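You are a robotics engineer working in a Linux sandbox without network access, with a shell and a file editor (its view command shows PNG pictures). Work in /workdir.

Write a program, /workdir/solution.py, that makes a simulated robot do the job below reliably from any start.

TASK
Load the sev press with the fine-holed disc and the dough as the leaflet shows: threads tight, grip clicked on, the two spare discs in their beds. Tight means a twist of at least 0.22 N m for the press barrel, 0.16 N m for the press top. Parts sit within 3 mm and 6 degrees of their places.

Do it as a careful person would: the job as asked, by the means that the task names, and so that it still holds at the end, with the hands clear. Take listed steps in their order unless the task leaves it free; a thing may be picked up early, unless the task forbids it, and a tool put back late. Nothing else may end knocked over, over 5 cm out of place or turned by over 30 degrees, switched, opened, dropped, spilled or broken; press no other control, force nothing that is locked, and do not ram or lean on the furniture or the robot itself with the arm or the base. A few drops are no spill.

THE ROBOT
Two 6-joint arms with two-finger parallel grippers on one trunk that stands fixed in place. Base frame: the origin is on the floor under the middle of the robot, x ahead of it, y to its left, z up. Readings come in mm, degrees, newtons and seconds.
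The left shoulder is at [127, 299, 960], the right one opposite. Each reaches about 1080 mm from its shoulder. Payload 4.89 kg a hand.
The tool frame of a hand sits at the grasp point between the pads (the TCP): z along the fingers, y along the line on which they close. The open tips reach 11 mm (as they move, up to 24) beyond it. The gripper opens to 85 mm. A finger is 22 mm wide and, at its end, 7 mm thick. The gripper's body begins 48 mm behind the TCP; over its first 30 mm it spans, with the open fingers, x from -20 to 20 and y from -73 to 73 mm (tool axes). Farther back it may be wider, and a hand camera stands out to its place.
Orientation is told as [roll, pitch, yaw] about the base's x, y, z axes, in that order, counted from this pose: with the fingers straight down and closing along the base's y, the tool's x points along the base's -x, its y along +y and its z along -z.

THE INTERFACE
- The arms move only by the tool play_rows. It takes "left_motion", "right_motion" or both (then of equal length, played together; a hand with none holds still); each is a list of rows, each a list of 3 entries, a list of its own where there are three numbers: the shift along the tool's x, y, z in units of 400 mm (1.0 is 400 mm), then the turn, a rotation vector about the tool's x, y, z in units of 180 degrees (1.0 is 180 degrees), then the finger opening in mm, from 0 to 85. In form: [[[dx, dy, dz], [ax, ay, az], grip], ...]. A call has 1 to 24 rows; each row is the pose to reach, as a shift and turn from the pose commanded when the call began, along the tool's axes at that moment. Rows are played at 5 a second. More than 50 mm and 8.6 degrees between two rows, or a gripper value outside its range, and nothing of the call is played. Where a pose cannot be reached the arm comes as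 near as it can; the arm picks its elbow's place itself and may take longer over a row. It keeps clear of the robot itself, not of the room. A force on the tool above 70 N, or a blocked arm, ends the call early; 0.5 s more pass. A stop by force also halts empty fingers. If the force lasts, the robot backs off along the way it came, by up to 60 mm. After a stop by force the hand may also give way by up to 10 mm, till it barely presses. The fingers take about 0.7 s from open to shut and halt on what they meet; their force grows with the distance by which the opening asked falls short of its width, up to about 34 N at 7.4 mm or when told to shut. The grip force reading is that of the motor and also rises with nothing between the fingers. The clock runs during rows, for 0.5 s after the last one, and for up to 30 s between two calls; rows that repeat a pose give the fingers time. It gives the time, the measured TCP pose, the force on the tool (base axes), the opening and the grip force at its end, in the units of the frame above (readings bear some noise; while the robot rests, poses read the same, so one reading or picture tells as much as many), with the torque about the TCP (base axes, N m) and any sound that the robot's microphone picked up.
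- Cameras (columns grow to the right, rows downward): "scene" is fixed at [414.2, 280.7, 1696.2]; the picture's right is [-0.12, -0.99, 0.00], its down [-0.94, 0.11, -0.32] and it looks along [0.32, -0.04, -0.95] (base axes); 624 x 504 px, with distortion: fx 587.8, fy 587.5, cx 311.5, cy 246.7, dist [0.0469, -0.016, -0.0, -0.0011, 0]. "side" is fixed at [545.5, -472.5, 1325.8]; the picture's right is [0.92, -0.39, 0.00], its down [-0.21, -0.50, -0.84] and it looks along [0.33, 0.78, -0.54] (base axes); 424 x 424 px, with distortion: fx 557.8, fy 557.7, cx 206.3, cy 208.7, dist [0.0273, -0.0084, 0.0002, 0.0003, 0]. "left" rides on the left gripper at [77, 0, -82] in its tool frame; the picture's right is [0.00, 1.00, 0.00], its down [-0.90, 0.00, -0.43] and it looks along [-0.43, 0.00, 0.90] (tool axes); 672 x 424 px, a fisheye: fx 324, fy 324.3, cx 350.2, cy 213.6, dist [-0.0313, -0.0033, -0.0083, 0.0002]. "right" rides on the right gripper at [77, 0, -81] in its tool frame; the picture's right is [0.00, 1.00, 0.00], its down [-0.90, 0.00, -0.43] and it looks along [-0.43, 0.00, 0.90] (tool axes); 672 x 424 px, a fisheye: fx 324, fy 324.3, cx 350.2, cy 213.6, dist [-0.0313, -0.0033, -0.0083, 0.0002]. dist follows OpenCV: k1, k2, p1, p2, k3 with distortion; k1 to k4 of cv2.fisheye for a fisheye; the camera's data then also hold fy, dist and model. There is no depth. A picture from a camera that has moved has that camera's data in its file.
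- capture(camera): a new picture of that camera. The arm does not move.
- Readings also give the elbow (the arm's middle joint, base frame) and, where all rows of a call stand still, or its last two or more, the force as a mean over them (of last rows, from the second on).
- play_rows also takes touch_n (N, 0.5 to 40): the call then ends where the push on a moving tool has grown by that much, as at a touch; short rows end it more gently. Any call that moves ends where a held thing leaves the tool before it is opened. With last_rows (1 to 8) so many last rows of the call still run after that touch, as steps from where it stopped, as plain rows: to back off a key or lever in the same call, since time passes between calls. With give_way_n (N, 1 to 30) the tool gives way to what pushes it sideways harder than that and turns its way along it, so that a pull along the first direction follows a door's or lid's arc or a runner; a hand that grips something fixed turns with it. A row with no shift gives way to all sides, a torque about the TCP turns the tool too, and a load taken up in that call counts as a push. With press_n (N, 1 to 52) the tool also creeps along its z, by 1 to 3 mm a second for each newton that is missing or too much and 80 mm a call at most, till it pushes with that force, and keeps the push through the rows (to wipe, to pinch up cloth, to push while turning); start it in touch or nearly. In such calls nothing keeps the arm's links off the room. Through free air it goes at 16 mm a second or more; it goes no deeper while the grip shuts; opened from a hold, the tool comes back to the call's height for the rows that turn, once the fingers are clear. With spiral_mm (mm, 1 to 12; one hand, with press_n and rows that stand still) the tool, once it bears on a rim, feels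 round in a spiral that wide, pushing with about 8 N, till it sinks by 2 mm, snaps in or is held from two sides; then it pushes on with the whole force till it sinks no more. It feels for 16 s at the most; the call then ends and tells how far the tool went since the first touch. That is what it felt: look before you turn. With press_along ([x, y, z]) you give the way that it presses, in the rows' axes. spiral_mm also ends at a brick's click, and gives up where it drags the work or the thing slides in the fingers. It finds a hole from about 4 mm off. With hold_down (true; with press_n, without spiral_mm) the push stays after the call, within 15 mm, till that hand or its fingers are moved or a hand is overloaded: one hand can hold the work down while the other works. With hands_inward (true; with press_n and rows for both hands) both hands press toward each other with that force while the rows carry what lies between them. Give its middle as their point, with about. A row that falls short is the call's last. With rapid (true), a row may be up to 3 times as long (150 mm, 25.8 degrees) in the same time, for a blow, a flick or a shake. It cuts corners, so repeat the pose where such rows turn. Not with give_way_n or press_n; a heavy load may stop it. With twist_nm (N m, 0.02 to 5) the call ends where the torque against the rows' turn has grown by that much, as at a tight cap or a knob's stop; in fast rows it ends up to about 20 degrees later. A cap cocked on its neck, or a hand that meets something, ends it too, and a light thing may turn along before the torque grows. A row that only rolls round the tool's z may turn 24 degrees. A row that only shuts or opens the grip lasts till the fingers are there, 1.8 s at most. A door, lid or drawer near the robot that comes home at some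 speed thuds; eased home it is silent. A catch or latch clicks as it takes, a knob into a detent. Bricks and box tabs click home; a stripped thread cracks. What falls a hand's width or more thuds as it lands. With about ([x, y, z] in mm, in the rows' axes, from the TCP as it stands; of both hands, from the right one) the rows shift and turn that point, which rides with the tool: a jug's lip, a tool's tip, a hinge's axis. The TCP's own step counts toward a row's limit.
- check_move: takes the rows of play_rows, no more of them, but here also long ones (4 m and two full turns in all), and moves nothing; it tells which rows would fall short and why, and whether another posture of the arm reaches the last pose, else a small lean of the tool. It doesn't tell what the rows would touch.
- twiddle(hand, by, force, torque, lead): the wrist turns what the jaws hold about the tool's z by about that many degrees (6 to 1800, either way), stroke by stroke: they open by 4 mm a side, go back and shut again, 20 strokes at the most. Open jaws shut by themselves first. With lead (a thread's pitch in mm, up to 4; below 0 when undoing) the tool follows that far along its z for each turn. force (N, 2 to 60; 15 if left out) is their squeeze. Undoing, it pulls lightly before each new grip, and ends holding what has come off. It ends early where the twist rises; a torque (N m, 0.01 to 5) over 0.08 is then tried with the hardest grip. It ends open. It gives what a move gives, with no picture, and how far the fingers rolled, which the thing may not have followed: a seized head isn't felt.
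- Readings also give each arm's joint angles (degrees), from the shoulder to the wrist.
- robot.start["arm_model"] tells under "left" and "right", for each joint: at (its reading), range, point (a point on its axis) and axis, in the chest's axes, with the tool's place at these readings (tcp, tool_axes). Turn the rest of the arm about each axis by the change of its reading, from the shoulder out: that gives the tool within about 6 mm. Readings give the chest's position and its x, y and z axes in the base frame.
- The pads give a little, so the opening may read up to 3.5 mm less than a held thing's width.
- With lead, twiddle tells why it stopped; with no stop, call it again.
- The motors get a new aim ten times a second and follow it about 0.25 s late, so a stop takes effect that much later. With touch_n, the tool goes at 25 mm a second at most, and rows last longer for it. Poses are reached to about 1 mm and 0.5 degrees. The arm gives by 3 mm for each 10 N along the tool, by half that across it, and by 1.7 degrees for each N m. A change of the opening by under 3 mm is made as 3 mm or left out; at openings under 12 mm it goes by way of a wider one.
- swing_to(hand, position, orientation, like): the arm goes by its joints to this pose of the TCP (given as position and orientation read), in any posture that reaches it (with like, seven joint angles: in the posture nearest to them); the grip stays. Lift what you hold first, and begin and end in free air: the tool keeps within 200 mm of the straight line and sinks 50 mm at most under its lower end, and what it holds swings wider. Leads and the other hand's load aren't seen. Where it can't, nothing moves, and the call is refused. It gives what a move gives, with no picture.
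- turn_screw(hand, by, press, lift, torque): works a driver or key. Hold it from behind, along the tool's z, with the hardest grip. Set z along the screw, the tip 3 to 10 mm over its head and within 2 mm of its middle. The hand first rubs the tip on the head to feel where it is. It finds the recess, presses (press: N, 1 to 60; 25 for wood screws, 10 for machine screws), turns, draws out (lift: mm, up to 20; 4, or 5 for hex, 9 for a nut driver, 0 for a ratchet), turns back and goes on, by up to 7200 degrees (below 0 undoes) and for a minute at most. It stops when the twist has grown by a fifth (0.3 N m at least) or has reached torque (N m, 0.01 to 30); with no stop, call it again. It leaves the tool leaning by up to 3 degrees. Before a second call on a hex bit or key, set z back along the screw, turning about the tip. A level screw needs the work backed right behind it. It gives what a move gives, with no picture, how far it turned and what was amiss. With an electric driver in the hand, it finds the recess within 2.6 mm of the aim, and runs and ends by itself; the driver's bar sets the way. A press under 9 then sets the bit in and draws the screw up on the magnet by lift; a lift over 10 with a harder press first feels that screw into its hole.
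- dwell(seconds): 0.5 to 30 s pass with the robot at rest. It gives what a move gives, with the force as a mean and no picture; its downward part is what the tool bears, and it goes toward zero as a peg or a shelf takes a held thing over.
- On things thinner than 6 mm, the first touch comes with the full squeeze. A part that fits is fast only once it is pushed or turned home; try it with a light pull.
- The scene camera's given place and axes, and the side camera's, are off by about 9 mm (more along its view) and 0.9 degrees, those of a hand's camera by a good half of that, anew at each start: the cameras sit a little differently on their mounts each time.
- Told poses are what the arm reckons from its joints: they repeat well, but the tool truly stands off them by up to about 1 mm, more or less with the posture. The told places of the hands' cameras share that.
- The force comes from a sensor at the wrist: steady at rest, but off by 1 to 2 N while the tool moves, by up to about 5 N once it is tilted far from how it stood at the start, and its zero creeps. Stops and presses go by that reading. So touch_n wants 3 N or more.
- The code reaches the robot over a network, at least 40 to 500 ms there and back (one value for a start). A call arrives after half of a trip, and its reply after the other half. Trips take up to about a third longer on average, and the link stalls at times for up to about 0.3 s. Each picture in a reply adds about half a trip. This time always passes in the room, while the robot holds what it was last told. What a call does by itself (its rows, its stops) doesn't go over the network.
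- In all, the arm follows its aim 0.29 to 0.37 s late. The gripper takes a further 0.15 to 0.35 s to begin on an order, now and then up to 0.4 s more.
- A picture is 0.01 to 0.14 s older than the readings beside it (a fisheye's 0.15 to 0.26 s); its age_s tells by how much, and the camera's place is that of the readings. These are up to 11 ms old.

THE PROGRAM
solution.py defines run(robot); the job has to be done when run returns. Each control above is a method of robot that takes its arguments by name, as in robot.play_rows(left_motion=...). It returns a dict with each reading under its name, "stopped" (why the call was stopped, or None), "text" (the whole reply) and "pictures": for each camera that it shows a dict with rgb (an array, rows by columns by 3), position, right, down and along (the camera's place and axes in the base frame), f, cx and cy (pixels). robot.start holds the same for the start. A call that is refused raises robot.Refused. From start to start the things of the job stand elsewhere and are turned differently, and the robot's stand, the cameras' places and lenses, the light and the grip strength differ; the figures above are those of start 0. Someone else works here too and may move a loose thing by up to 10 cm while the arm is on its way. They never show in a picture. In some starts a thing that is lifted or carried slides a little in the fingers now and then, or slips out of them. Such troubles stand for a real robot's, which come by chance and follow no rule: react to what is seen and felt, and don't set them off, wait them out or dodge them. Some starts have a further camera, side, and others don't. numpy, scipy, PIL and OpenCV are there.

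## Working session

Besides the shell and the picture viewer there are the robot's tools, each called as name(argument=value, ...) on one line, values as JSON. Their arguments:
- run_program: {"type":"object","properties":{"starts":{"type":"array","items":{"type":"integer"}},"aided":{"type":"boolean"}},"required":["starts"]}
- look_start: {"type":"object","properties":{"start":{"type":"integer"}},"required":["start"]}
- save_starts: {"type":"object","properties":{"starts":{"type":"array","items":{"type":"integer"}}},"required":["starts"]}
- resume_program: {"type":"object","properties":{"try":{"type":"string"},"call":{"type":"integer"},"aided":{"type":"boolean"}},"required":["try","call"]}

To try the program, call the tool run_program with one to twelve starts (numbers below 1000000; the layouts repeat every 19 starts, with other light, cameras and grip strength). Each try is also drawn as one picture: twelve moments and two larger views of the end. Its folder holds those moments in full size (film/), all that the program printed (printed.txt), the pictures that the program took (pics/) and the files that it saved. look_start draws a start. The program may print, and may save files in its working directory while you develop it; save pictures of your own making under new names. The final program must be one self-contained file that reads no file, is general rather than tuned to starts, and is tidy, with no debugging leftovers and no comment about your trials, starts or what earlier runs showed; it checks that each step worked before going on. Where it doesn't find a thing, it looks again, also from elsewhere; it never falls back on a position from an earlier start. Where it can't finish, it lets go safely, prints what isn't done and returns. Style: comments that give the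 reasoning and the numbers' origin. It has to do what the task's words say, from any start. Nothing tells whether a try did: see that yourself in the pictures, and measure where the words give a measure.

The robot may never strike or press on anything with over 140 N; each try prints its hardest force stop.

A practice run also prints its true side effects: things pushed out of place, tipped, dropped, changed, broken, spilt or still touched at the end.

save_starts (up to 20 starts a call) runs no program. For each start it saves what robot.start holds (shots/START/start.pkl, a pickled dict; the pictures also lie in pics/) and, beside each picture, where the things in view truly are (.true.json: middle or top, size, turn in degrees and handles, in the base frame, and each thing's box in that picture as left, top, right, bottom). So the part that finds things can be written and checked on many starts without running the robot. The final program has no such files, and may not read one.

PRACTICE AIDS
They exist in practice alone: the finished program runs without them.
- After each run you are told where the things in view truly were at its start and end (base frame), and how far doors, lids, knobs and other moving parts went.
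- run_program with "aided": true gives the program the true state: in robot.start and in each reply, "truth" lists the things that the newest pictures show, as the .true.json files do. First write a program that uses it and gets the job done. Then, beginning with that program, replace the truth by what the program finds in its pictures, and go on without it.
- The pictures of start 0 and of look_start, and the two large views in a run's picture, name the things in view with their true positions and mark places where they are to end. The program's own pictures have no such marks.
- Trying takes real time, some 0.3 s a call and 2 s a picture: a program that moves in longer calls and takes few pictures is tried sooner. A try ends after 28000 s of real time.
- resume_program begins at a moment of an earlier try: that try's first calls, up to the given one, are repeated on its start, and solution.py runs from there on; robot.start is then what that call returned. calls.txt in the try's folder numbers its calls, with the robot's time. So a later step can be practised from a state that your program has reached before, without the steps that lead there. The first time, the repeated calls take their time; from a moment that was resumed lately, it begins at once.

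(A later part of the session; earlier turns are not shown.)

```bash
cd /workdir; cat dev/trace.py dev/build.sh dev/lg.py dev/rs.py; ls runs | tail -8
```

```text
# ======== development tracer (not part of the final program)
import pickle,traceback,sys,time
np.set_printoptions(precision=1,suppress=True,linewidth=250)
LOG=open('log.txt','w'); _print=print
def log(*a): _print(*a,file=LOG,flush=True)
def print(*a): log('PRINT',*a); _print(*[str(x)[:110] for x in a])
TN={'ring':'six-sided ring','barrel':'press barrel','dough':'potato dough roll','top':'press top','grip':'wooden palm grip','stand':'sev press stand'}
def fmt(x):
    if isinstance(x,Pose): return '<%s y%.1f t%.1f>'%(x.p,x.yaw,x.tilt)
    if isinstance(x,Part): return x.name
    if isinstance(x,Grasp): return 'G(%d,%d,%d)'%(x.yaw,x.lean,x.flipped)
    if isinstance(x,(float,np.floating)): return '%.2f'%x
    if isinstance(x,tuple): return '('+' '.join(map(fmt,x))+')'
    if isinstance(x,list): return '[%d]'%len(x)
    if isinstance(x,(View,Worker,Scene,Hand)) or callable(x): return ''
    return str(x)
class Spy:
    def __init__(s,robot):
        s._r=robot; s.start=robot.start; s.Refused=robot.Refused; s.D=[]; s.last=robot.start; s.n=0; s.T={}
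    def __getattr__(s,k):
        def f(**kw):
            r=getattr(s._r,k)(**kw); s.n+=1
            fr=sys._getframe(1); names=[]
            while fr and len(names)<7: names.append(fr.f_code.co_name); fr=fr.f_back
            who='<'.join([n for n in names if n not in('play','move','w','<lambda>','attempt')][:2])
            if k=='capture':
                T={t['name']:t for t in r.get('truth') or []}
                pic=dict(r['pictures'][kw['camera']]); pic['png']=cv2.imencode('.png',np.asarray(pic.pop('rgb'),np.uint8))[1]
                J=JOB[0]
                s.D.append(dict(n=s.n,who=who,cam=kw['camera'],pic=pic,read={a:b for a,b in s.last.items() if a.startswith('left')},truth=T,mount=J.hand.mount.copy(),held=J.held and J.held.name,in_hand=J.in_hand and tuple(J.in_hand),poses={a:tuple(b) for a,b in J.scene.poses.items()},step=STEP[0]))
                log('[%d] capture #%d'%(s.n,len(s.D)-1),who)
                for n,t in T.items():
                    o=s.T.get(n)
                    if 'shirt' not in n and o and (norm(vec(*o['centre'])-t['centre'])>1.8 or abs(o['tilt']-t['tilt'])>1): log('      TRUE',n,t['centre'],t['yaw'],t['tilt'],t['foot_top_z']); s.T[n]=t
                    s.T.setdefault(n,t)
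            elif 'left_position' in r:
                s.last=r
                if 'right_motion' in kw: log('   R',vec(*r['right_position']),'F',vec(*r['right_ft_force']),'w',r['right_grip_width'],r['right_grip_force'],'elbow',r['right_joint angles'][3])
                log('[%d]'%s.n,who,vec(*r['left_position']),vec(*r['left_orientation']),'F',vec(*r['left_ft_force']),'T',r['left_wrist_torque'][2],'w',r['left_grip_width'],r['left_grip_force'],('HEARD '+str(r['heard'])) if r.get('heard') else '',('touch' if 'changed by as much' in r['stopped'] else 'STOP '+r['stopped']) if r.get('stopped') else '')
            return r
        return f
JOB=[None]; STEP=['']; QUIET=[0]
def traced(f,name,quiet=False):
    def w(*a,**k):
        if a and isinstance(a[0],Worker): JOB[0]=a[0]
        if name=='attempt': STEP[0]=a[1].name; log('=====',a[1].name,'t=%.0f'%a[0].hand.robot.last['time'])
        t=time.process_time(); QUIET[0]+=quiet
        try: r=f(*a,**k)
        finally: QUIET[0]-=quiet
        if name=='slid_to':
            if r is not a[3]: log('   SLID',a[1].name,r.p-a[3].p,turn_between(a[3].R,r.R))
        elif name=='stray_spots': log('   strays',r)
        elif not QUIET[0] and name!='attempt': log('   >',name,' '.join(fmt(x) for x in a if not(isinstance(x,np.ndarray) and x.ndim>1)),'->',fmt(r),'%.1fs'%(time.process_time()-t))
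        if name=='update':
            for n,p in a[0].poses.items(): log('        ',n,fmt(p))
        if name=='calibrate': log('   mount',a[0].hand.mount.round(2).tolist())
        return r
    return w
for _c,_ns in ((Job,'attempt calibrate plan top_bears insert screw_on feel_top push_stand'),):
    for _n in _ns.split():
        if hasattr(_c,_n): setattr(_c,_n,traced(getattr(_c,_n),_n,_n=='check_hold'))
Scene.update=traced(Scene.update,'update',True)
for _n,_q in (('fit',0),('locate',1),('find_stand',1),('read_disc',0),('slid_to',1),('locate_anyhow',1),('stray_spots',1),('calibrate_roughly',1)): globals()[_n]=traced(globals()[_n],_n,_q)
_run=run
def run(robot):
    robot=Spy(robot)
    try: _run(robot)
    except Exception: log(traceback.format_exc()); _print(traceback.format_exc()[-700:])
    pickle.dump(robot.D,open('D.pkl','wb'))
cd /workdir; cat src/[a-h]_*.py > solution.py; [ "$1" = dbg ] && cat dev/trace.py >> solution.py; python3 -m pyflakes solution.py 2>/dev/null; python3 -m py_compile solution.py; wc -l solution.py
import sys,re,glob
# usage: lg.py run [first step regex] [last step regex]
L=open(glob.glob(f'/workdir/runs/{sys.argv[1]}/log.txt')[0]).read().split('\n')
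a=sys.argv[2] if len(sys.argv)>2 else ''; b=sys.argv[3] if len(sys.argv)>3 else a
on=not a; seen=False; out=[]
for l in L:
    if l.startswith('====='):
        if a and seen and not re.search(b,l): break
        if a and re.search(a,l): on=True
        if on and a and re.search(b,l): seen=True
    if not on or re.match(r'\[\d+\] look<',l): continue
    l=re.sub(r' +',' ',l).replace('[ ','[').replace(' ]',']').replace('<fetch','').replace(' 0.0s','')
    l=re.sub(r'capture (#\d+).*',r'\1',l)
    m=re.match(r'\[\d+\] (settle|tighten|travel<look_at|travel<overview)',l)
    if m and m.group(1).startswith('travel') and 'STOP' not in l and 'HEARD' not in l: continue
    if m and out and re.match(r'\[\d+\] '+m.group(1),out[-1]) and 'HEARD' not in out[-1]: l+=' +'+'+'*out[-1].count('+'); out.pop()
    out.append(l[:200])
print('\n'.join(out))
# usage: rs.py RUN CALL STEP [experiment]: builds a solution.py that goes on from that step
import sys,pickle,os,numpy as np
run,call,step=sys.argv[1],int(sys.argv[2]),sys.argv[3]
D=[d for d in pickle.load(open(f'/workdir/runs/{run}/D.pkl','rb')) if d['n']<=call][-1]
os.system('sh /workdir/dev/build.sh dbg')
poses={k:(np.asarray(p).tolist(),np.asarray(R).tolist()) for k,(p,R) in D['poses'].items()}
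stub=f'''
def resumed(robot):
    job=Job(robot); JOB[0]=job
    job.hand.mount[:]={D['mount'].tolist()}; job.hand.frame_offsets=[job.hand.mount[6:].copy()]*20
    poses={poses}
    parts={{p.name:p for p in job.loose+[STAND,LEAFLET]}}
    for k,(p,R) in poses.items(): job.scene.note(parts[k],Pose(np.array(p),np.array(R)))
    job.scene.table=poses['stand'][0][2]
    for p in list(job.loose):
        if p.name in poses and over_stand(job.scene.poses['stand'],job.scene.poses[p.name].p): job.loose.remove(p); job.fitted.append(p)
    steps=job.steps()
    while {step!r} not in steps[0].name: steps.pop(0)
    return job,steps
def _run(robot):
    job,steps=resumed(robot)
    while steps and job.attempt(steps[0]): steps.pop(0)
    print('left',[s.name for s in steps])
'''
if len(sys.argv)>4: stub+=open(f'/workdir/dev/{sys.argv[4]}.py').read()
open('/workdir/solution.py','a').write(stub)
044_start27
045_start27
046_start27
047_start27
048_start27
049_start27
050_start24
050_start31
```

```bash
cd /workdir; sh dev/build.sh dbg
```

```text
1673 solution.py
```

run_program(starts=[19,22,30,31], aided=true)

```text
start 19: the program ran to its end; ended at 274 s after 113 calls; force stops 0; side effects: none; picture: runs/051_start19/film.png
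truly, at the start (base frame, mm): sev press stand middle [847.0, 229.0, 754.0], turned -110.0 degrees; six-sided ring middle [711.0, 439.0, 749.0], turned 24.0 degrees; fine-holed disc middle [660.0, 249.0, 761.0], turned -98.0 degrees; potato dough roll middle [967.0, -14.0, 770.0], turned -101.0 degrees; plunger middle [907.0, 434.0, 795.0], turned 168.0 degrees; star disc middle [649.0, 172.0, 761.0], turned -98.0 degrees; slotted disc middle [671.0, 327.0, 761.0], turned -98.0 degrees; press barrel middle [627.0, 462.0, 765.0], turned -13.0 degrees; press top middle [811.0, 424.0, 753.0], turned 51.0 degrees; wooden palm grip middle [703.0, 8.0, 759.0], turned -36.0 degrees; disc board middle [660.0, 249.0, 750.0], turned -98.0 degrees; folded blue t-shirt middle [825.0, -178.0, 771.0], turned -89.0 degrees; folded blue t-shirt middle [823.0, -175.0, 750.0], turned -91.0 degrees; steel saucer middle [857.0, 50.0, 745.0], turned 180.0 degrees
truly, at the end (base frame, mm): sev press stand middle [847.0, 229.0, 754.0], turned -110.0 degrees; six-sided ring middle [711.0, 439.0, 749.0], turned 24.0 degrees; fine-holed disc middle [660.0, 249.0, 761.0], turned -98.0 degrees; potato dough roll middle [967.0, -14.0, 770.0], turned -101.0 degrees; plunger middle [907.0, 434.0, 795.0], turned 168.0 degrees; star disc middle [650.0, 182.0, 761.0], turned -98.0 degrees; slotted disc middle [671.0, 327.0, 761.0], turned -98.0 degrees; press barrel middle [627.0, 462.0, 765.0], turned -13.0 degrees; press top middle [811.0, 424.0, 753.0], turned 51.0 degrees; wooden palm grip middle [703.0, 8.0, 759.0], turned -36.0 degrees; disc board middle [660.0, 249.0, 750.0], turned -98.0 degrees
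star disc into its bed: the jaws missed the star disc
star disc into its bed: the star disc is not in its place
star disc into its bed: the jaws missed the star disc
star disc into its bed: the star disc is not in its place
star disc into its bed: the jaws missed the star disc
star disc into its bed: the star disc is not in its place
star disc into its bed: the jaws missed the star disc
star disc into its bed: the star disc is not in its place
star disc into its bed: the jaws missed the star disc
star disc into its bed: the star disc is not in its place
Not done: star disc into its bed; slotted disc into its bed; ring into the stand; fine-holed disc into the rin

start 22: the program ran to its end; ended at 233 s after 113 calls; force stops 0; side effects: none; picture: runs/051_start22/film.png
truly, at the start (base frame, mm): sev press stand middle [834.0, 268.0, 754.0], turned 123.0 degrees; six-sided ring middle [661.0, 347.0, 749.0], turned -37.0 degrees; fine-holed disc middle [692.0, 185.0, 761.0], turned -90.0 degrees; potato dough roll middle [622.0, 165.0, 770.0], turned 66.0 degrees; plunger middle [909.0, 440.0, 795.0], turned 72.0 degrees; star disc middle [692.0, 107.0, 761.0], turned -90.0 degrees; slotted disc middle [692.0, 263.0, 761.0], turned -90.0 degrees; press barrel middle [716.0, 479.0, 765.0], turned -107.0 degrees; press top middle [836.0, 464.0, 753.0], turned -92.0 degrees; wooden palm grip middle [739.0, -2.0, 759.0], turned 75.0 degrees; disc board middle [692.0, 185.0, 750.0], turned -90.0 degrees; steel saucer middle [857.0, 50.0, 745.0], turned 180.0 degrees; folded blue t-shirt middle [825.0, -178.0, 771.0], turned -89.0 degrees; folded blue t-shirt middle [823.0, -175.0, 750.0], turned -91.0 degrees
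truly, at the end (base frame, mm): sev press stand middle [834.0, 268.0, 754.0], turned 123.0 degrees; six-sided ring middle [661.0, 347.0, 749.0], turned -37.0 degrees; fine-holed disc middle [692.0, 185.0, 761.0], turned -90.0 degrees; potato dough roll middle [622.0, 165.0, 770.0], turned 66.0 degrees; plunger middle [909.0, 440.0, 795.0], turned 72.0 degrees; star disc middle [690.0, 121.0, 761.0], turned -91.0 degrees; slotted disc middle [692.0, 263.0, 761.0], turned -90.0 degrees; press barrel middle [716.0, 479.0, 765.0], turned -107.0 degrees; press top middle [836.0, 464.0, 753.0], turned -92.0 degrees; wooden palm grip middle [739.0, -2.0, 759.0], turned 75.0 degrees; disc board middle [692.0, 185.0, 750.0], turned -90.0 degrees
star disc into its bed: the jaws missed the star disc
star disc into its bed: the star disc is not in its place
star disc into its bed: the jaws missed the star disc
star disc into its bed: the star disc is not in its place
star disc into its bed: the jaws missed the star disc
star disc into its bed: the star disc is not in its place
star disc into its bed: the jaws missed the star disc
star disc into its bed: the star disc is not in its place
star disc into its bed: the jaws missed the star disc
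star disc into its bed: the star disc is not in its place
Not done: star disc into its bed; slotted disc into its bed; ring into the stand; fine-holed disc into the rin

start 30: the program ran to its end; ended at 328 s after 154 calls; force stops 0; side effects: none; picture: runs/051_start30/film.png
truly, at the start (base frame, mm): sev press stand middle [899.0, 276.0, 754.0], turned -127.0 degrees; six-sided ring middle [745.0, 351.0, 749.0], turned -93.0 degrees; fine-holed disc middle [723.0, 180.0, 761.0], turned -98.0 degrees; potato dough roll middle [808.0, 19.0, 770.0], turned -14.0 degrees; plunger middle [921.0, 452.0, 795.0], turned 167.0 degrees; star disc middle [712.0, 103.0, 761.0], turned -98.0 degrees; slotted disc middle [734.0, 257.0, 761.0], turned -98.0 degrees; press barrel middle [691.0, 444.0, 765.0], turned -51.0 degrees; press top middle [797.0, 451.0, 753.0], turned 145.0 degrees; wooden palm grip middle [815.0, 91.0, 759.0], turned 34.0 degrees; disc board middle [723.0, 180.0, 750.0], turned -98.0 degrees; folded blue t-shirt middle [875.0, -178.0, 771.0], turned -89.0 degrees; folded blue t-shirt middle [873.0, -175.0, 750.0], turned -91.0 degrees
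truly, at the end (base frame, mm): sev press stand middle [888.0, 222.0, 754.0], turned -126.0 degrees; six-sided ring middle [745.0, 351.0, 749.0], turned -93.0 degrees; fine-holed disc middle [723.0, 180.0, 761.0], turned -98.0 degrees; potato dough roll middle [808.0, 19.0, 770.0], turned -14.0 degrees; plunger middle [921.0, 452.0, 795.0], turned 167.0 degrees; star disc middle [710.0, 117.0, 761.0], turned -102.0 degrees; slotted disc middle [734.0, 257.0, 761.0], turned -98.0 degrees; press barrel middle [691.0, 444.0, 765.0], turned -51.0 degrees; press top middle [797.0, 451.0, 753.0], turned 145.0 degrees; wooden palm grip middle [815.0, 91.0, 759.0], turned 34.0 degrees; disc board middle [723.0, 180.0, 750.0], turned -98.0 degrees
star disc into its bed: the jaws missed the star disc
star disc into its bed: the star disc is not in its place
star disc into its bed: the star disc is not where it was
star disc into its bed: the star disc is not in its place
star disc into its bed: the jaws missed the star disc
star disc into its bed: the star disc is not in its place
star disc into its bed: the jaws missed the star disc
star disc into its bed: the star disc is not in its place
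star disc into its bed: the jaws missed the star disc
star disc into its bed: the star disc is not in its place
Not done: star disc into its bed; slotted disc into its bed; ring into the stand; fine-holed disc into the rin

start 31: the program ran to its end; ended at 428 s after 202 calls; force stops 0; side effects: none; picture: runs/051_start31/film.png
truly, at the start (base frame, mm): sev press stand middle [881.0, 284.0, 754.0], turned -93.0 degrees; six-sided ring middle [660.0, 389.0, 749.0], turned -175.0 degrees; fine-holed disc middle [769.0, 309.0, 761.0], turned -92.0 degrees; potato dough roll middle [654.0, 197.0, 770.0], turned -146.0 degrees; plunger middle [626.0, 513.0, 795.0], turned 137.0 degrees; star disc middle [767.0, 231.0, 761.0], turned -92.0 degrees; slotted disc middle [771.0, 387.0, 761.0], turned -92.0 degrees; press barrel middle [720.0, 542.0, 765.0], turned -74.0 degrees; press top middle [875.0, 471.0, 753.0], turned 93.0 degrees; wooden palm grip middle [673.0, 65.0, 759.0], turned 84.0 degrees; folded blue t-shirt middle [825.0, -128.0, 771.0], turned -89.0 degrees; folded blue t-shirt middle [823.0, -125.0, 750.0], turned -91.0 degrees; steel saucer middle [857.0, 100.0, 745.0], turned 180.0 degrees
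truly, at the end (base frame, mm): sev press stand middle [881.0, 284.0, 754.0], turned -93.0 degrees; six-sided ring middle [660.0, 389.0, 749.0], turned -175.0 degrees; fine-holed disc middle [769.0, 309.0, 761.0], turned -92.0 degrees; potato dough roll middle [654.0, 197.0, 770.0], turned -146.0 degrees; plunger middle [626.0, 513.0, 795.0], turned 137.0 degrees; star disc middle [880.0, 275.0, 765.0], turned -92.0 degrees; slotted disc middle [769.0, 396.0, 761.0], turned -87.0 degrees; press barrel middle [720.0, 542.0, 765.0], turned -74.0 degrees; press top middle [875.0, 471.0, 753.0], turned 93.0 degrees; wooden palm grip middle [673.0, 65.0, 759.0], turned 84.0 degrees; disc board middle [769.0, 309.0, 750.0], turned -92.0 degrees
star disc into its bed: the jaws missed the star disc
star disc into its bed: the star disc is not in its place
star disc into its bed: the jaws missed the star disc
star disc into its bed: the star disc is not in its place
star disc into its bed: the star disc is not where it was
star disc into its bed: the star disc is not in its place
slotted disc into its bed: the jaws missed the slotted disc
slotted disc into its bed: the slotted disc is not in its place
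slotted disc into its bed: the jaws missed the slotted disc
slotted disc into its bed: the slotted disc is not in its place
slotted disc into its bed: the jaws missed the slotted disc
slotted disc into its bed: the slotted disc is not in its place
slotted disc into its bed: the jaws missed the slotted disc
slotted disc into its bed: the slotted disc is not in its place
slotted disc into its bed: the jaws missed the slotted disc
slotted disc into its bed: the slotted disc is not in its place
Not done: slotted disc into its bed; ring into the stand; fine-holed disc into the ring; barrel into the ring;
```

```bash
cd /workdir; python3 dev/lg.py 051_start19 "finding" "star" | head -90; grep -n "def take" -A32 old/src2/g_*.py | head -70
```

```text
===== finding the stand t=2
[2] travel<look_from [699.5 399.9 1040.] [0. 0. 0.] F [-0.3 0.5 0.3] T -0.01 w 85.2 0.1 
[4] #0
[5] travel<look_from [699.7 100.3 1040.3] [0. 0. 0.] F [-0.2 0.3 0.6] T -0.01 w 85.2 0.1 
[7] #1
[8] travel<look_from [869.9 130.5 1039.2] [-0.1 -9.7 0.] F [-0.4 0.2 0.3] T 0.02 w 85.2 0.1 
[10] #2
[11] travel<look_from [879.7 400.2 1039.5] [0. -5.1 -0.2] F [0.3 0. -0.1] T 0.0 w 85.2 0.0 
[13] #3
 > find_stand [4] -> <[845. 225.2 740.] y-110.6 t0.0> 1.1s
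[14] travel<look_from [844.6 242.2 940.5] [-0.1 -0.2 90.] F [-0.1 0.2 0.8] T 0.02 w 85.2 0.1 
[16] #4
[17] travel<look_from [804.9 224.7 940.5] [0. -20. 0.1] F [-0.3 -0.1 0.9] T 0.02 w 85.2 0.0 
[19] #5
[20] travel<look_from [844.9 208.3 940.] [-0.1 -0.1 -89.8] F [-0.6 0.4 -0.1] T 0.0 w 85.2 0.0 
[22] #6
 > calibrate_roughly [7] <[845. 225.2 740.] y-110.6 t0.0> -> (<[846.8 228.5 739.7] y-110.1 t0.0> 0.94) 1.3s
 > update [4] [10] -> {'grip': np.float64(1.0), 'dough': np.float64(0.9878048780487805), 'top': np.float64(0.9846743295019157), 'fine-holed disc': np.float64(0.9489795918367347), 'slotted disc': np.fl
 stand <[846.8 228.5 739.7] y-110.1 t0.0>
 grip <[703. 7.8 739.7] y-0.0 t0.0>
 dough <[966.6 -13.5 739.7] y-0.0 t0.0>
 top <[810.5 424.1 739.7] y-0.0 t0.0>
 fine-holed disc <[659.2 249.4 759.7] y-0.0 t0.0>
 slotted disc <[670. 326.6 759.7] y82.0 t0.0>
 plunger <[906. 434.7 739.7] y-0.0 t0.0>
 ring <[710.6 439.1 739.7] y23.4 t0.0>
 star disc <[648.3 172.4 759.7] y21.0 t0.0>
 leaflet <[961.2 119.7 739.7] y-90.9 t0.0>
 barrel <[687.9 448.2 764.4] y167.0 t90.0>
[23] travel<look_from [847.2 228.5 822.3] [-0.1 -0.1 -89.8] F [0.2 0. 0.6] T 0.03 w 85.2 0.0 
[25] #7
[26] travel<look_from [846.9 228.4 822.3] [0. -0.1 -0.1] F [-0.1 0. 0.6] T 0.02 w 85.2 0.1 
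[28] #8
[29] travel<look_from [847.3 228.2 822.7] [0.1 -0.2 90.1] F [-0.1 0. 0.7] T 0.03 w 85.2 0.0 
[31] #9
[32] travel<feel_top [863.7 182.4 824.4] [0.2 -0.2 0.1] F [0.2 0.4 0.] T 0.01 w 85.2 0.0 
[33] open_to<feel_top [863.7 182.4 824.5] [0.1 0. 0.2] F [-0.4 0.5 0.1] T -0.01 w 0.0 19.1 
[34] feel_top<calibrate [864.6 182.8 798.5] [0.1 0. 0.2] F [0. 0. 0.5] T 0.03 w 0.0 19.0 
[35] lower_to<feel_top [864.2 182.8 791.5] [0.1 0. 0.2] F [-0.1 -0.3 1.2] T 0.04 w 0.0 19.1 touch
 > feel_top [864.2 182.7 767.7] -> -0.54
[36] lift<calibrate [864.2 183. 815.9] [0.1 0. 0.2] F [-0.3 -0.3 0.] T -0.02 w 0.0 18.8 
 > fit [6] stand <[846.8 228.5 739.1] y-110.1 t0.0> (8 6 4 3 2 2) -> (<[846.7 228.3 739.1] y-109.6 t0.0> 0.98) 0.1s
 > calibrate -> None 15.3s
 mount [-0.3, 1.71, 1.09, -0.02, 0.79, -0.87, -0.52, 1.39, 0.15]
===== star disc into its bed t=92
 > plan star disc [31] [6] 22 [1] -> (G(0,0,0) <[844.7 222.7 769.1] y10.4 t0.0>)
[37] travel<look_from [648.1 173.4 804.3] [-0.2 0.1 -0.2] F [0.2 0.1 0.6] T 0.0 w 84.8 0.0 
[39] #10
 > locate [1] star disc <[648.3 172.4 759.1] y21.0 t0.0> -> (<[648.6 172.5 759.1] y21.0 t0.0> 0.86)
 > read_disc <[648.6 172.5 759.1] y21.0 t0.0> -> (star disc <[648.6 172.5 759.1] y23.0 t0.0> 0.72) 0.1s
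[40] take [648.7 173.9 804.2] [-0.2 0.1 -0.2] F [0.2 -0.1 0.5] T 0.01 w 62.8 0.0 
[41] take [648.1 173.2 787.3] [-0.2 0.1 -0.2] F [0. 0. 0.7] T 0.0 w 62.8 0.2 
[42] lower_to<take [648.1 173.3 779.1] [-0.2 0.1 -0.2] F [-0.2 0. 0.6] T 0.01 w 62.8 0.1 
[43] take [648.2 173.5 783.1] [-0.2 0.1 -0.2] F [-0.2 -0.1 0.1] T 0.0 w 62.8 0.0 
[44] open_to<grip [648.5 172.9 783.9] [0.1 -0.3 -0.2] F [-0.7 -0.3 2.4] T 0.0 w 40.4 0.8 
[45] open_to<grip [648.7 173. 783.1] [0. 0. -0.2] F [-0.1 -0.2 0.] T 0.0 w 63.6 0.0 
PRINT star disc into its bed: the jaws missed the star disc
[46] travel<check_disc [844.7 222.8 838.1] [0. 0.1 -0.2] F [-0.4 0. 0.1] T 0.01 w 63.6 0.1 
[47] travel<feel_top [844.6 222.6 821.2] [0. 0.1 -0.2] F [0.4 -0.3 0.] T 0.02 w 63.2 0.2 
[48] open_to<feel_top [844.6 222.7 821.3] [0. 0. -0.2] F [0. -0.1 0.4] T 0.02 w 0.0 17.8 
[49] feel_top<check_disc [844.9 222.7 796.1] [0. 0.1 -0.2] F [0. 0.3 0.6] T 0.02 w 0.0 17.6 
[50] lower_to<feel_top [845.2 222.7 787.4] [0. 0.1 -0.2] F [0.4 0.3 1.1] T 0.02 w 0.0 17.5 touch
 > feel_top [844.7 222.7 765.5] -> -2.50
[51] lift<check_disc [844.9 222.5 812.6] [0. 0. -0.2] F [0. 0.2 -0.4] T -0.01 w 0.0 18.1 
PRINT star disc into its bed: the star disc is not in its place
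 > plan star disc [31] [6] 22 [1] -> (G(90,0,0) <[844.7 222.7 769.1] y-49.6 t0.0>)
[52] travel<look_from [648.4 172.1 803.2] [0. -0.1 90.1] F [0.1 0.1 0.5] T 0.01 w 85.2 0.2 
[54] #11
 TRUE star disc [649.0, 180.0, 761.0] -99.0 0 [760.0, 762.0]
 > locate [1] star disc <[648.6 172.5 759.1] y23.0 t0.0> -> (<[648.3 180.7 759.1] y23.0 t0.0> 0.90)
 > read_disc <[648.3 180.7 759.1] y23.0 t0.0> -> (star disc <[648.3 180.7 759.1] y22.0 t0.0> 0.74) 0.1s
[55] take [648.4 180. 802.8] [0. -0.1 90.1] F [0.1 -0.3 0.2] T 0.0 w 63.2 0.0 
[56] take [648. 180. 786.5] [0. -0.1 90.1] F [0.1 0.4 0.4] T 0.03 w 63.2 0.1 
[57] lower_to<take [648.1 179.8 778.6] [0. -0.1 90.1] F [0. 0.2 0.6] T 0.02 w 63.2 0.0 
[58] take [648.3 180.1 782.9] [0. -0.1 90.1] F [0.1 0.1 0.6] T 0.0 w 63.2 0.2 
[59] open_to<grip [648.5 179.8 784.3] [-0.3 0.3 90.1] F [-0.3 -0.3 4.] T 0.01 w 40.4 0.9 
[60] open_to<grip [648.3 179.9 782.3] [-0.1 0.1 90.1] F [0.2 -0.1 0.5] T 0.01 w 63.6 0.1 
PRINT star disc into its bed: the jaws missed the star disc
[61] travel<check_disc [844.9 223.4 838.6] [0. -0.2 -0.1] F [-0.3 0.3 0.3] T 0.02 w 63.6 0.2 
[62] travel<feel_top [844.5 223.5 822.1] [0. -0.1 -0.1] F [0.5 -0.1 0.4] T 0.01 w 63.6 0.0 
[63] open_to<feel_top [844.6 223.6 822.3] [0. -0.2 -0.1] F [0.2 0.2 0.7] T 0.02 w 0.0 17.7 
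[64] feel_top<check_disc [844.6 223.1 796.3] [0. -0.2 -0.1] F [0.4 -0.2 0.5] T 0.01 w 0.0 17.5 
[65] lower_to<feel_top [844.6 223.1 787.3] [0. -0.2 -0.1] F [0.1 0.2 1.8] T 0.03 w 0.0 17.9 touch
 > feel_top [844.7 222.7 765.5] -> -2.60
[66] lift<check_disc [844.6 222.8 812.9] [0. -0.2 -0.1] F [0.3 -0.2 0.] T 0.01 w 0.0 17.7 
PRINT star disc into its bed: the star disc is not in its place
 > plan star disc [31] [6] 22 [1] -> (G(-10,0,0) <[844.7 222.7 769.1] y10.4 t0.0>)
[67] travel<look_from [648.5 180.1 804.4] [-0.2 0.3 -9.9] F [-0.3 0.6 0.3] T -0.01 w 84.8 0.1 
[69] #12
 TRUE star disc [651.0, 180.0, 761.0] -98.0 0 [760.0, 762.0]
181:    def take(self, part, grasp):
182-        """Looks at the part from just above, since it may have been moved, and then grips it."""
183-        hand, pose = self.hand, self.scene.poses[part.name]
184-        tool = self.tool_for(part, pose, grasp)
185-        hover = tool.at_height(self.scene.points[part.name][:, 2].max() + 42)
186-        while self.scene.clearance(within_reach(hover), 85, self.scene.obstacles()) < 8:
187-            hover = hover.raised(8)
188-        hand.opening = 85
189-        self.travel(within_reach(hover))
190-        view = hand.look()
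191-        pose, match = locate([view], part, pose)
192-        if is_disc(part):
193-            read, pose, likeness = read_disc(view, pose)
194-            match = match if read is part and likeness > 0.4 else 0.0
195-        if match < LEAST_MATCH:
196-            self.scene.poses.pop(part.name)
197-            raise Trouble(f"the {part.name} is not where it was")
198-        self.scene.note(part, pose)
199-        tool = self.tool_for(part, pose, grasp)
200-        hand.opening = jaw_gap(grasp.hold)
201-        hand.move(within_reach(tool.at_height(hand.pose.p[2])), step=2)
202-        if hand.move(tool.raised(4), step=5, touch_n=5):
203-            raise Trouble(f"the hand met something over the {part.name}")
204-        hand.move(tool)
205-        self.grip(part, grasp.hold)
206-        self.taken_from = end_for_end(part, pose) if grasp.flipped else pose
207-        in_hand = hand.pose.inverse() @ self.taken_from
208-        self.in_hand = in_hand.shifted(in_hand.of((0, 0, grasp.hold.height)) * (0, -1, 0))  # the jaws centre it
209-        self.held = part
210-        self.scene.forget(part)
211-        if hand.lift(12):
212-            raise Trouble(f"the {part.name} did not come up")
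213-
```

```bash
cd /workdir; grep -n "TRUE\|PRINT\|strays\|locate_anyhow\|STOP\|locate .*stand\|=====" runs/051_start30/log.txt | cut -c1-220 | head -60; echo; grep -n "TRUE\|PRINT\|strays\|locate_anyhow\|STOP\|=====\|feel_top \|SLID" runs/051_start31/log.txt | grep -v "^\S*\[" | cut -c1-220 | head -50
```

```text
3:===== finding the stand t=2
57:===== star disc into its bed t=78
62:      TRUE sev press stand [888.0, 222.0, 754.0] -126.0 0 [740.0, 768.0]
71:PRINT star disc into its bed: the jaws missed the star disc
94:PRINT star disc into its bed: the star disc is not in its place
99:      TRUE star disc [711.0, 114.0, 761.0] -100.0 0 [760.0, 762.0]
102:PRINT star disc into its bed: the star disc is not where it was
125:PRINT star disc into its bed: the star disc is not in its place
138:   > locate [4] stand <[898.2 274.8 739.4] y-126.9 t0.0> -> (<[896.3 267.7 739.4] y-129.7 t0.0> 0.36) 0.1s
139:   > locate [4] stand <[888.  220.  739.4] y-130.0 t0.0> -> (<[888.  221.1 739.4] y-126.4 t0.0> 0.98) 0.1s
140:   > locate [4] stand <[1090.    66.   739.4] y-90.0 t0.0> -> (<[1087.3   59.4  739.4] y-90.8 t0.0> 0.42) 0.1s
141:   > locate [4] stand <[1090.    92.   739.4] y-90.0 t0.0> -> (<[1088.4   84.3  739.4] y-89.4 t0.0> 0.40) 0.1s
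154:   strays [array([710.3, 120.2, 766.9]), array([1041.6,  -79.6,  780. ]), array([1029.4, -144.6,  784.8]), array([1100. ,   66.3,  858.6]), array([1132.2, -206.6,  783.2]), array([1021. ,  -64.1,  834.4])]
162:   > locate_anyhow [2] star disc [710.7 114.1 761.8] 739.41 -> (<[711.  113.7 759.4] y155.4 t0.0> 0.87) 0.3s
177:PRINT star disc into its bed: the jaws missed the star disc
185:PRINT star disc into its bed: the star disc is not in its place
198:PRINT star disc into its bed: the jaws missed the star disc
206:PRINT star disc into its bed: the star disc is not in its place
211:      TRUE star disc [710.0, 117.0, 761.0] -102.0 0 [760.0, 762.0]
220:PRINT star disc into its bed: the jaws missed the star disc
228:PRINT star disc into its bed: the star disc is not in its place
231:PRINT Not done: star disc into its bed; slotted disc into its bed; ring into the stand; fine-holed disc into the ring; barrel into the ring; barrel screwed tight; dough into the barrel; plunger into the barrel; plung

3:===== finding the stand t=3
52:   > feel_top  [910.2 245.2 768.3] -> -1.40 0.0s
57:===== star disc into its bed t=85
70:PRINT star disc into its bed: the jaws missed the star disc
76:   > feel_top  [879.9 277.  765.3] -> -2.50 0.0s
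78:PRINT star disc into its bed: the star disc is not in its place
91:PRINT star disc into its bed: the jaws missed the star disc
97:   > feel_top  [879.9 277.  765.3] -> -2.50 0.0s
99:PRINT star disc into its bed: the star disc is not in its place
104:      TRUE star disc [737.0, 237.0, 753.0] -90.0 31 [738.0, 769.0]
107:PRINT star disc into its bed: the star disc is not where it was
113:   > feel_top  [879.9 277.  765.3] -> -2.60 0.0s
115:PRINT star disc into its bed: the star disc is not in its place
139:   strays [array([767. , 309.1, 763.3]), array([736.7, 238.5, 761.1]), array([996.9, -33.1, 773.2]), array([732.6, 270.5, 823.1]), array([1035.3,   87.6,  857.1]), array([643. , 192.2, 751.4]), array([967.7,   3.5, 8
146:   > locate_anyhow [2] star disc [767.  309.1 763.3] 738.91 -> (<[768.5 309.2 758.9] y-2.0 t0.0> 0.92) 0.3s
155:   > locate_anyhow [2] star disc [736.7 238.5 761.1] 738.91 -> (<[736.9 237.1 751.7] y177.4 t31.2> 0.98) 0.2s
173:      TRUE star disc [881.0, 277.0, 793.0] -93.0 1 [791.0, 795.0]
186:   > feel_top  [879.9 277.  765.3] -> 0.00 0.0s
191:      TRUE star disc [880.0, 275.0, 765.0] -92.0 0 [764.0, 766.0]
194:===== slotted disc into its bed t=266
207:PRINT slotted disc into its bed: the jaws missed the slotted disc
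213:   > feel_top  [877.7 215.1 765.3] -> -2.50 0.0s
215:PRINT slotted disc into its bed: the slotted disc is not in its place
228:PRINT slotted disc into its bed: the jaws missed the slotted disc
234:   > feel_top  [877.7 215.1 765.3] -> -2.60 0.0s
236:PRINT slotted disc into its bed: the slotted disc is not in its place
241:      TRUE slotted disc [766.0, 389.0, 761.0] -89.0 0 [760.0, 762.0]
250:PRINT slotted disc into its bed: the jaws missed the slotted disc
256:   > feel_top  [877.7 215.1 765.3] -> -2.50 0.0s
258:PRINT slotted disc into its bed: the slotted disc is not in its place
263:      TRUE slotted disc [767.0, 393.0, 761.0] -88.0 0 [760.0, 762.0]
272:PRINT slotted disc into its bed: the jaws missed the slotted disc
278:   > feel_top  [877.7 215.1 765.3] -> -2.70 0.0s
280:PRINT slotted disc into its bed: the slotted disc is not in its place
285:      TRUE slotted disc [769.0, 396.0, 761.0] -87.0 0 [760.0, 762.0]
294:PRINT slotted disc into its bed: the jaws missed the slotted disc
300:   > feel_top  [877.7 215.1 765.3] -> -2.60 0.0s
302:PRINT slotted disc into its bed: the slotted disc is not in its place
305:PRINT Not done: slotted disc into its bed; ring into the stand; fine-holed disc into the ring; barrel into the ring; barrel screwed tight; dough into the barrel; plunger into the barrel; plunger down onto the dough; 
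```

```bash
cd /workdir; sed -n 36,66p runs/051_start30/log.txt | cut -c1-200; grep -n "TRUE sev" runs/*/log.txt | cut -c1-150 | head -40
```

```text
         plunger <[920.7 451.3 739.2] y-0.0 t0.0>
         ring <[744.7 351.3 739.2] y27.6 t0.0>
         leaflet <[1031.7   91.5  739.2] y-90.0 t0.0>
[23] travel<look_from [898.2 275.3 822.1] [ -0.1  -0.1 -90.2] F [-0.1 -0.3  0.9] T 0.02 w 85.3 0.0  
[24] look<look_from [898.2 275.3 822.3] [ -0.1  -0.1 -90.2] F [-0.4 -0.2  1.1] T 0.01 w 85.3 0.0  
[25] capture #7 look<look_from
[26] travel<look_from [898.1 275.2 822.2] [ 0.  -0.1 -0.1] F [-0.3 -0.2 -0.1] T 0.01 w 85.3 0.0  
[27] look<look_from [898.1 275.2 822.2] [ 0.  -0.1 -0.1] F [-0.5 -0.6  0.3] T 0.02 w 85.3 0.0  
[28] capture #8 look<look_from
[29] travel<look_from [898.2 275.1 822.3] [ 0.1 -0.1 90. ] F [-0.2 -1.   0.5] T 0.0 w 85.3 0.1  
[30] look<look_from [898.2 275.1 822.4] [ 0.1 -0.1 89.9] F [-0.2 -1.  -0.2] T 0.01 w 85.3 0.1  
[31] capture #9 look<look_from
[32] travel<feel_top [901.9 226.4 823. ] [ 0.1 -0.1  0.2] F [-0.3 -0.9  0.1] T 0.02 w 85.3 0.0  
[33] open_to<feel_top [901.9 226.4 823. ] [ 0.1 -0.1  0.2] F [-0.3 -0.5  0. ] T 0.01 w 0.0 26.5  
[34] feel_top<calibrate [901.7 226.3 797.3] [ 0.1 -0.1  0.2] F [0.4 0.1 0.5] T 0.0 w 0.0 25.7  
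[35] lower_to<feel_top [901.5 226.1 791.8] [ 0.1 -0.1  0.2] F [ 0.2 -0.7  0.6] T 0.02 w 0.0 26.2  touch
   > feel_top  [901.6 226.1 767.2] -> 0.23 0.0s
[36] lift<calibrate [901.9 226.2 816.6] [ 0.1 -0.1  0.2] F [-0.2 -0.1 -1. ] T 0.0 w 0.0 25.8  
   > fit [6] stand <[898.3 274.9 739.4] y-127.0 t0.0> (8 6 4 3 2 2) -> (<[898.2 274.8 739.4] y-126.9 t0.0> 0.99) 0.1s
   > calibrate  -> None 15.5s
   mount [3.28, -1.18, 8.13, -0.17, -0.02, 0.15, 0.89, -0.96, 0.2]
===== star disc into its bed t=78
   > plan  star disc [31] [6] 22 [1] -> (G(0,0,0) <[894.6 270.  769.4] y-6.9 t0.0>) 0.1s
[37] travel<look_from [711.2 103.7 803.6] [ 0.2  0.2 -0.3] F [-0.6  0.1  0. ] T 0.01 w 84.7 0.0  
[38] look<look_from [711.4 103.9 803.7] [ 0.2  0.2 -0.3] F [-0.7 -0.1  0.2] T 0.0 w 84.7 0.0  
[39] capture #10 look<look_from
      TRUE sev press stand [888.0, 222.0, 754.0] -126.0 0 [740.0, 768.0]
   > locate [1] star disc <[711.6 102.7 759.4] y22.0 t0.0> -> (<[712.1 102.6 759.4] y22.0 t0.0> 1.00) 0.0s
   > read_disc  <[712.1 102.6 759.4] y22.0 t0.0> -> (star disc <[712.1 102.6 759.4] y22.0 t0.0> 0.88) 0.1s
[40] take<fetch [711.4 103.9 803.7] [ 0.2  0.2 -0.3] F [-0.9  0.   0. ] T 0.0 w 62.9 0.0  
[41] take<fetch [712.8 101.7 787.1] [-0.4 -0.2  0.2] F [-0.5 -0.4  0.2] T 0.0 w 62.9 0.1  
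runs/027_start37/log.txt:489:      TRUE sev press stand [890.0, 228.0, 754.0] -95.0 0 [740.0, 768.0]
runs/027_start37/log.txt:553:      TRUE sev press stand [891.0, 242.0, 754.0] -95.0 0 [740.0, 768.0]
runs/051_start30/log.txt:62:      TRUE sev press stand [888.0, 222.0, 754.0] -126.0 0 [740.0, 768.0]
```

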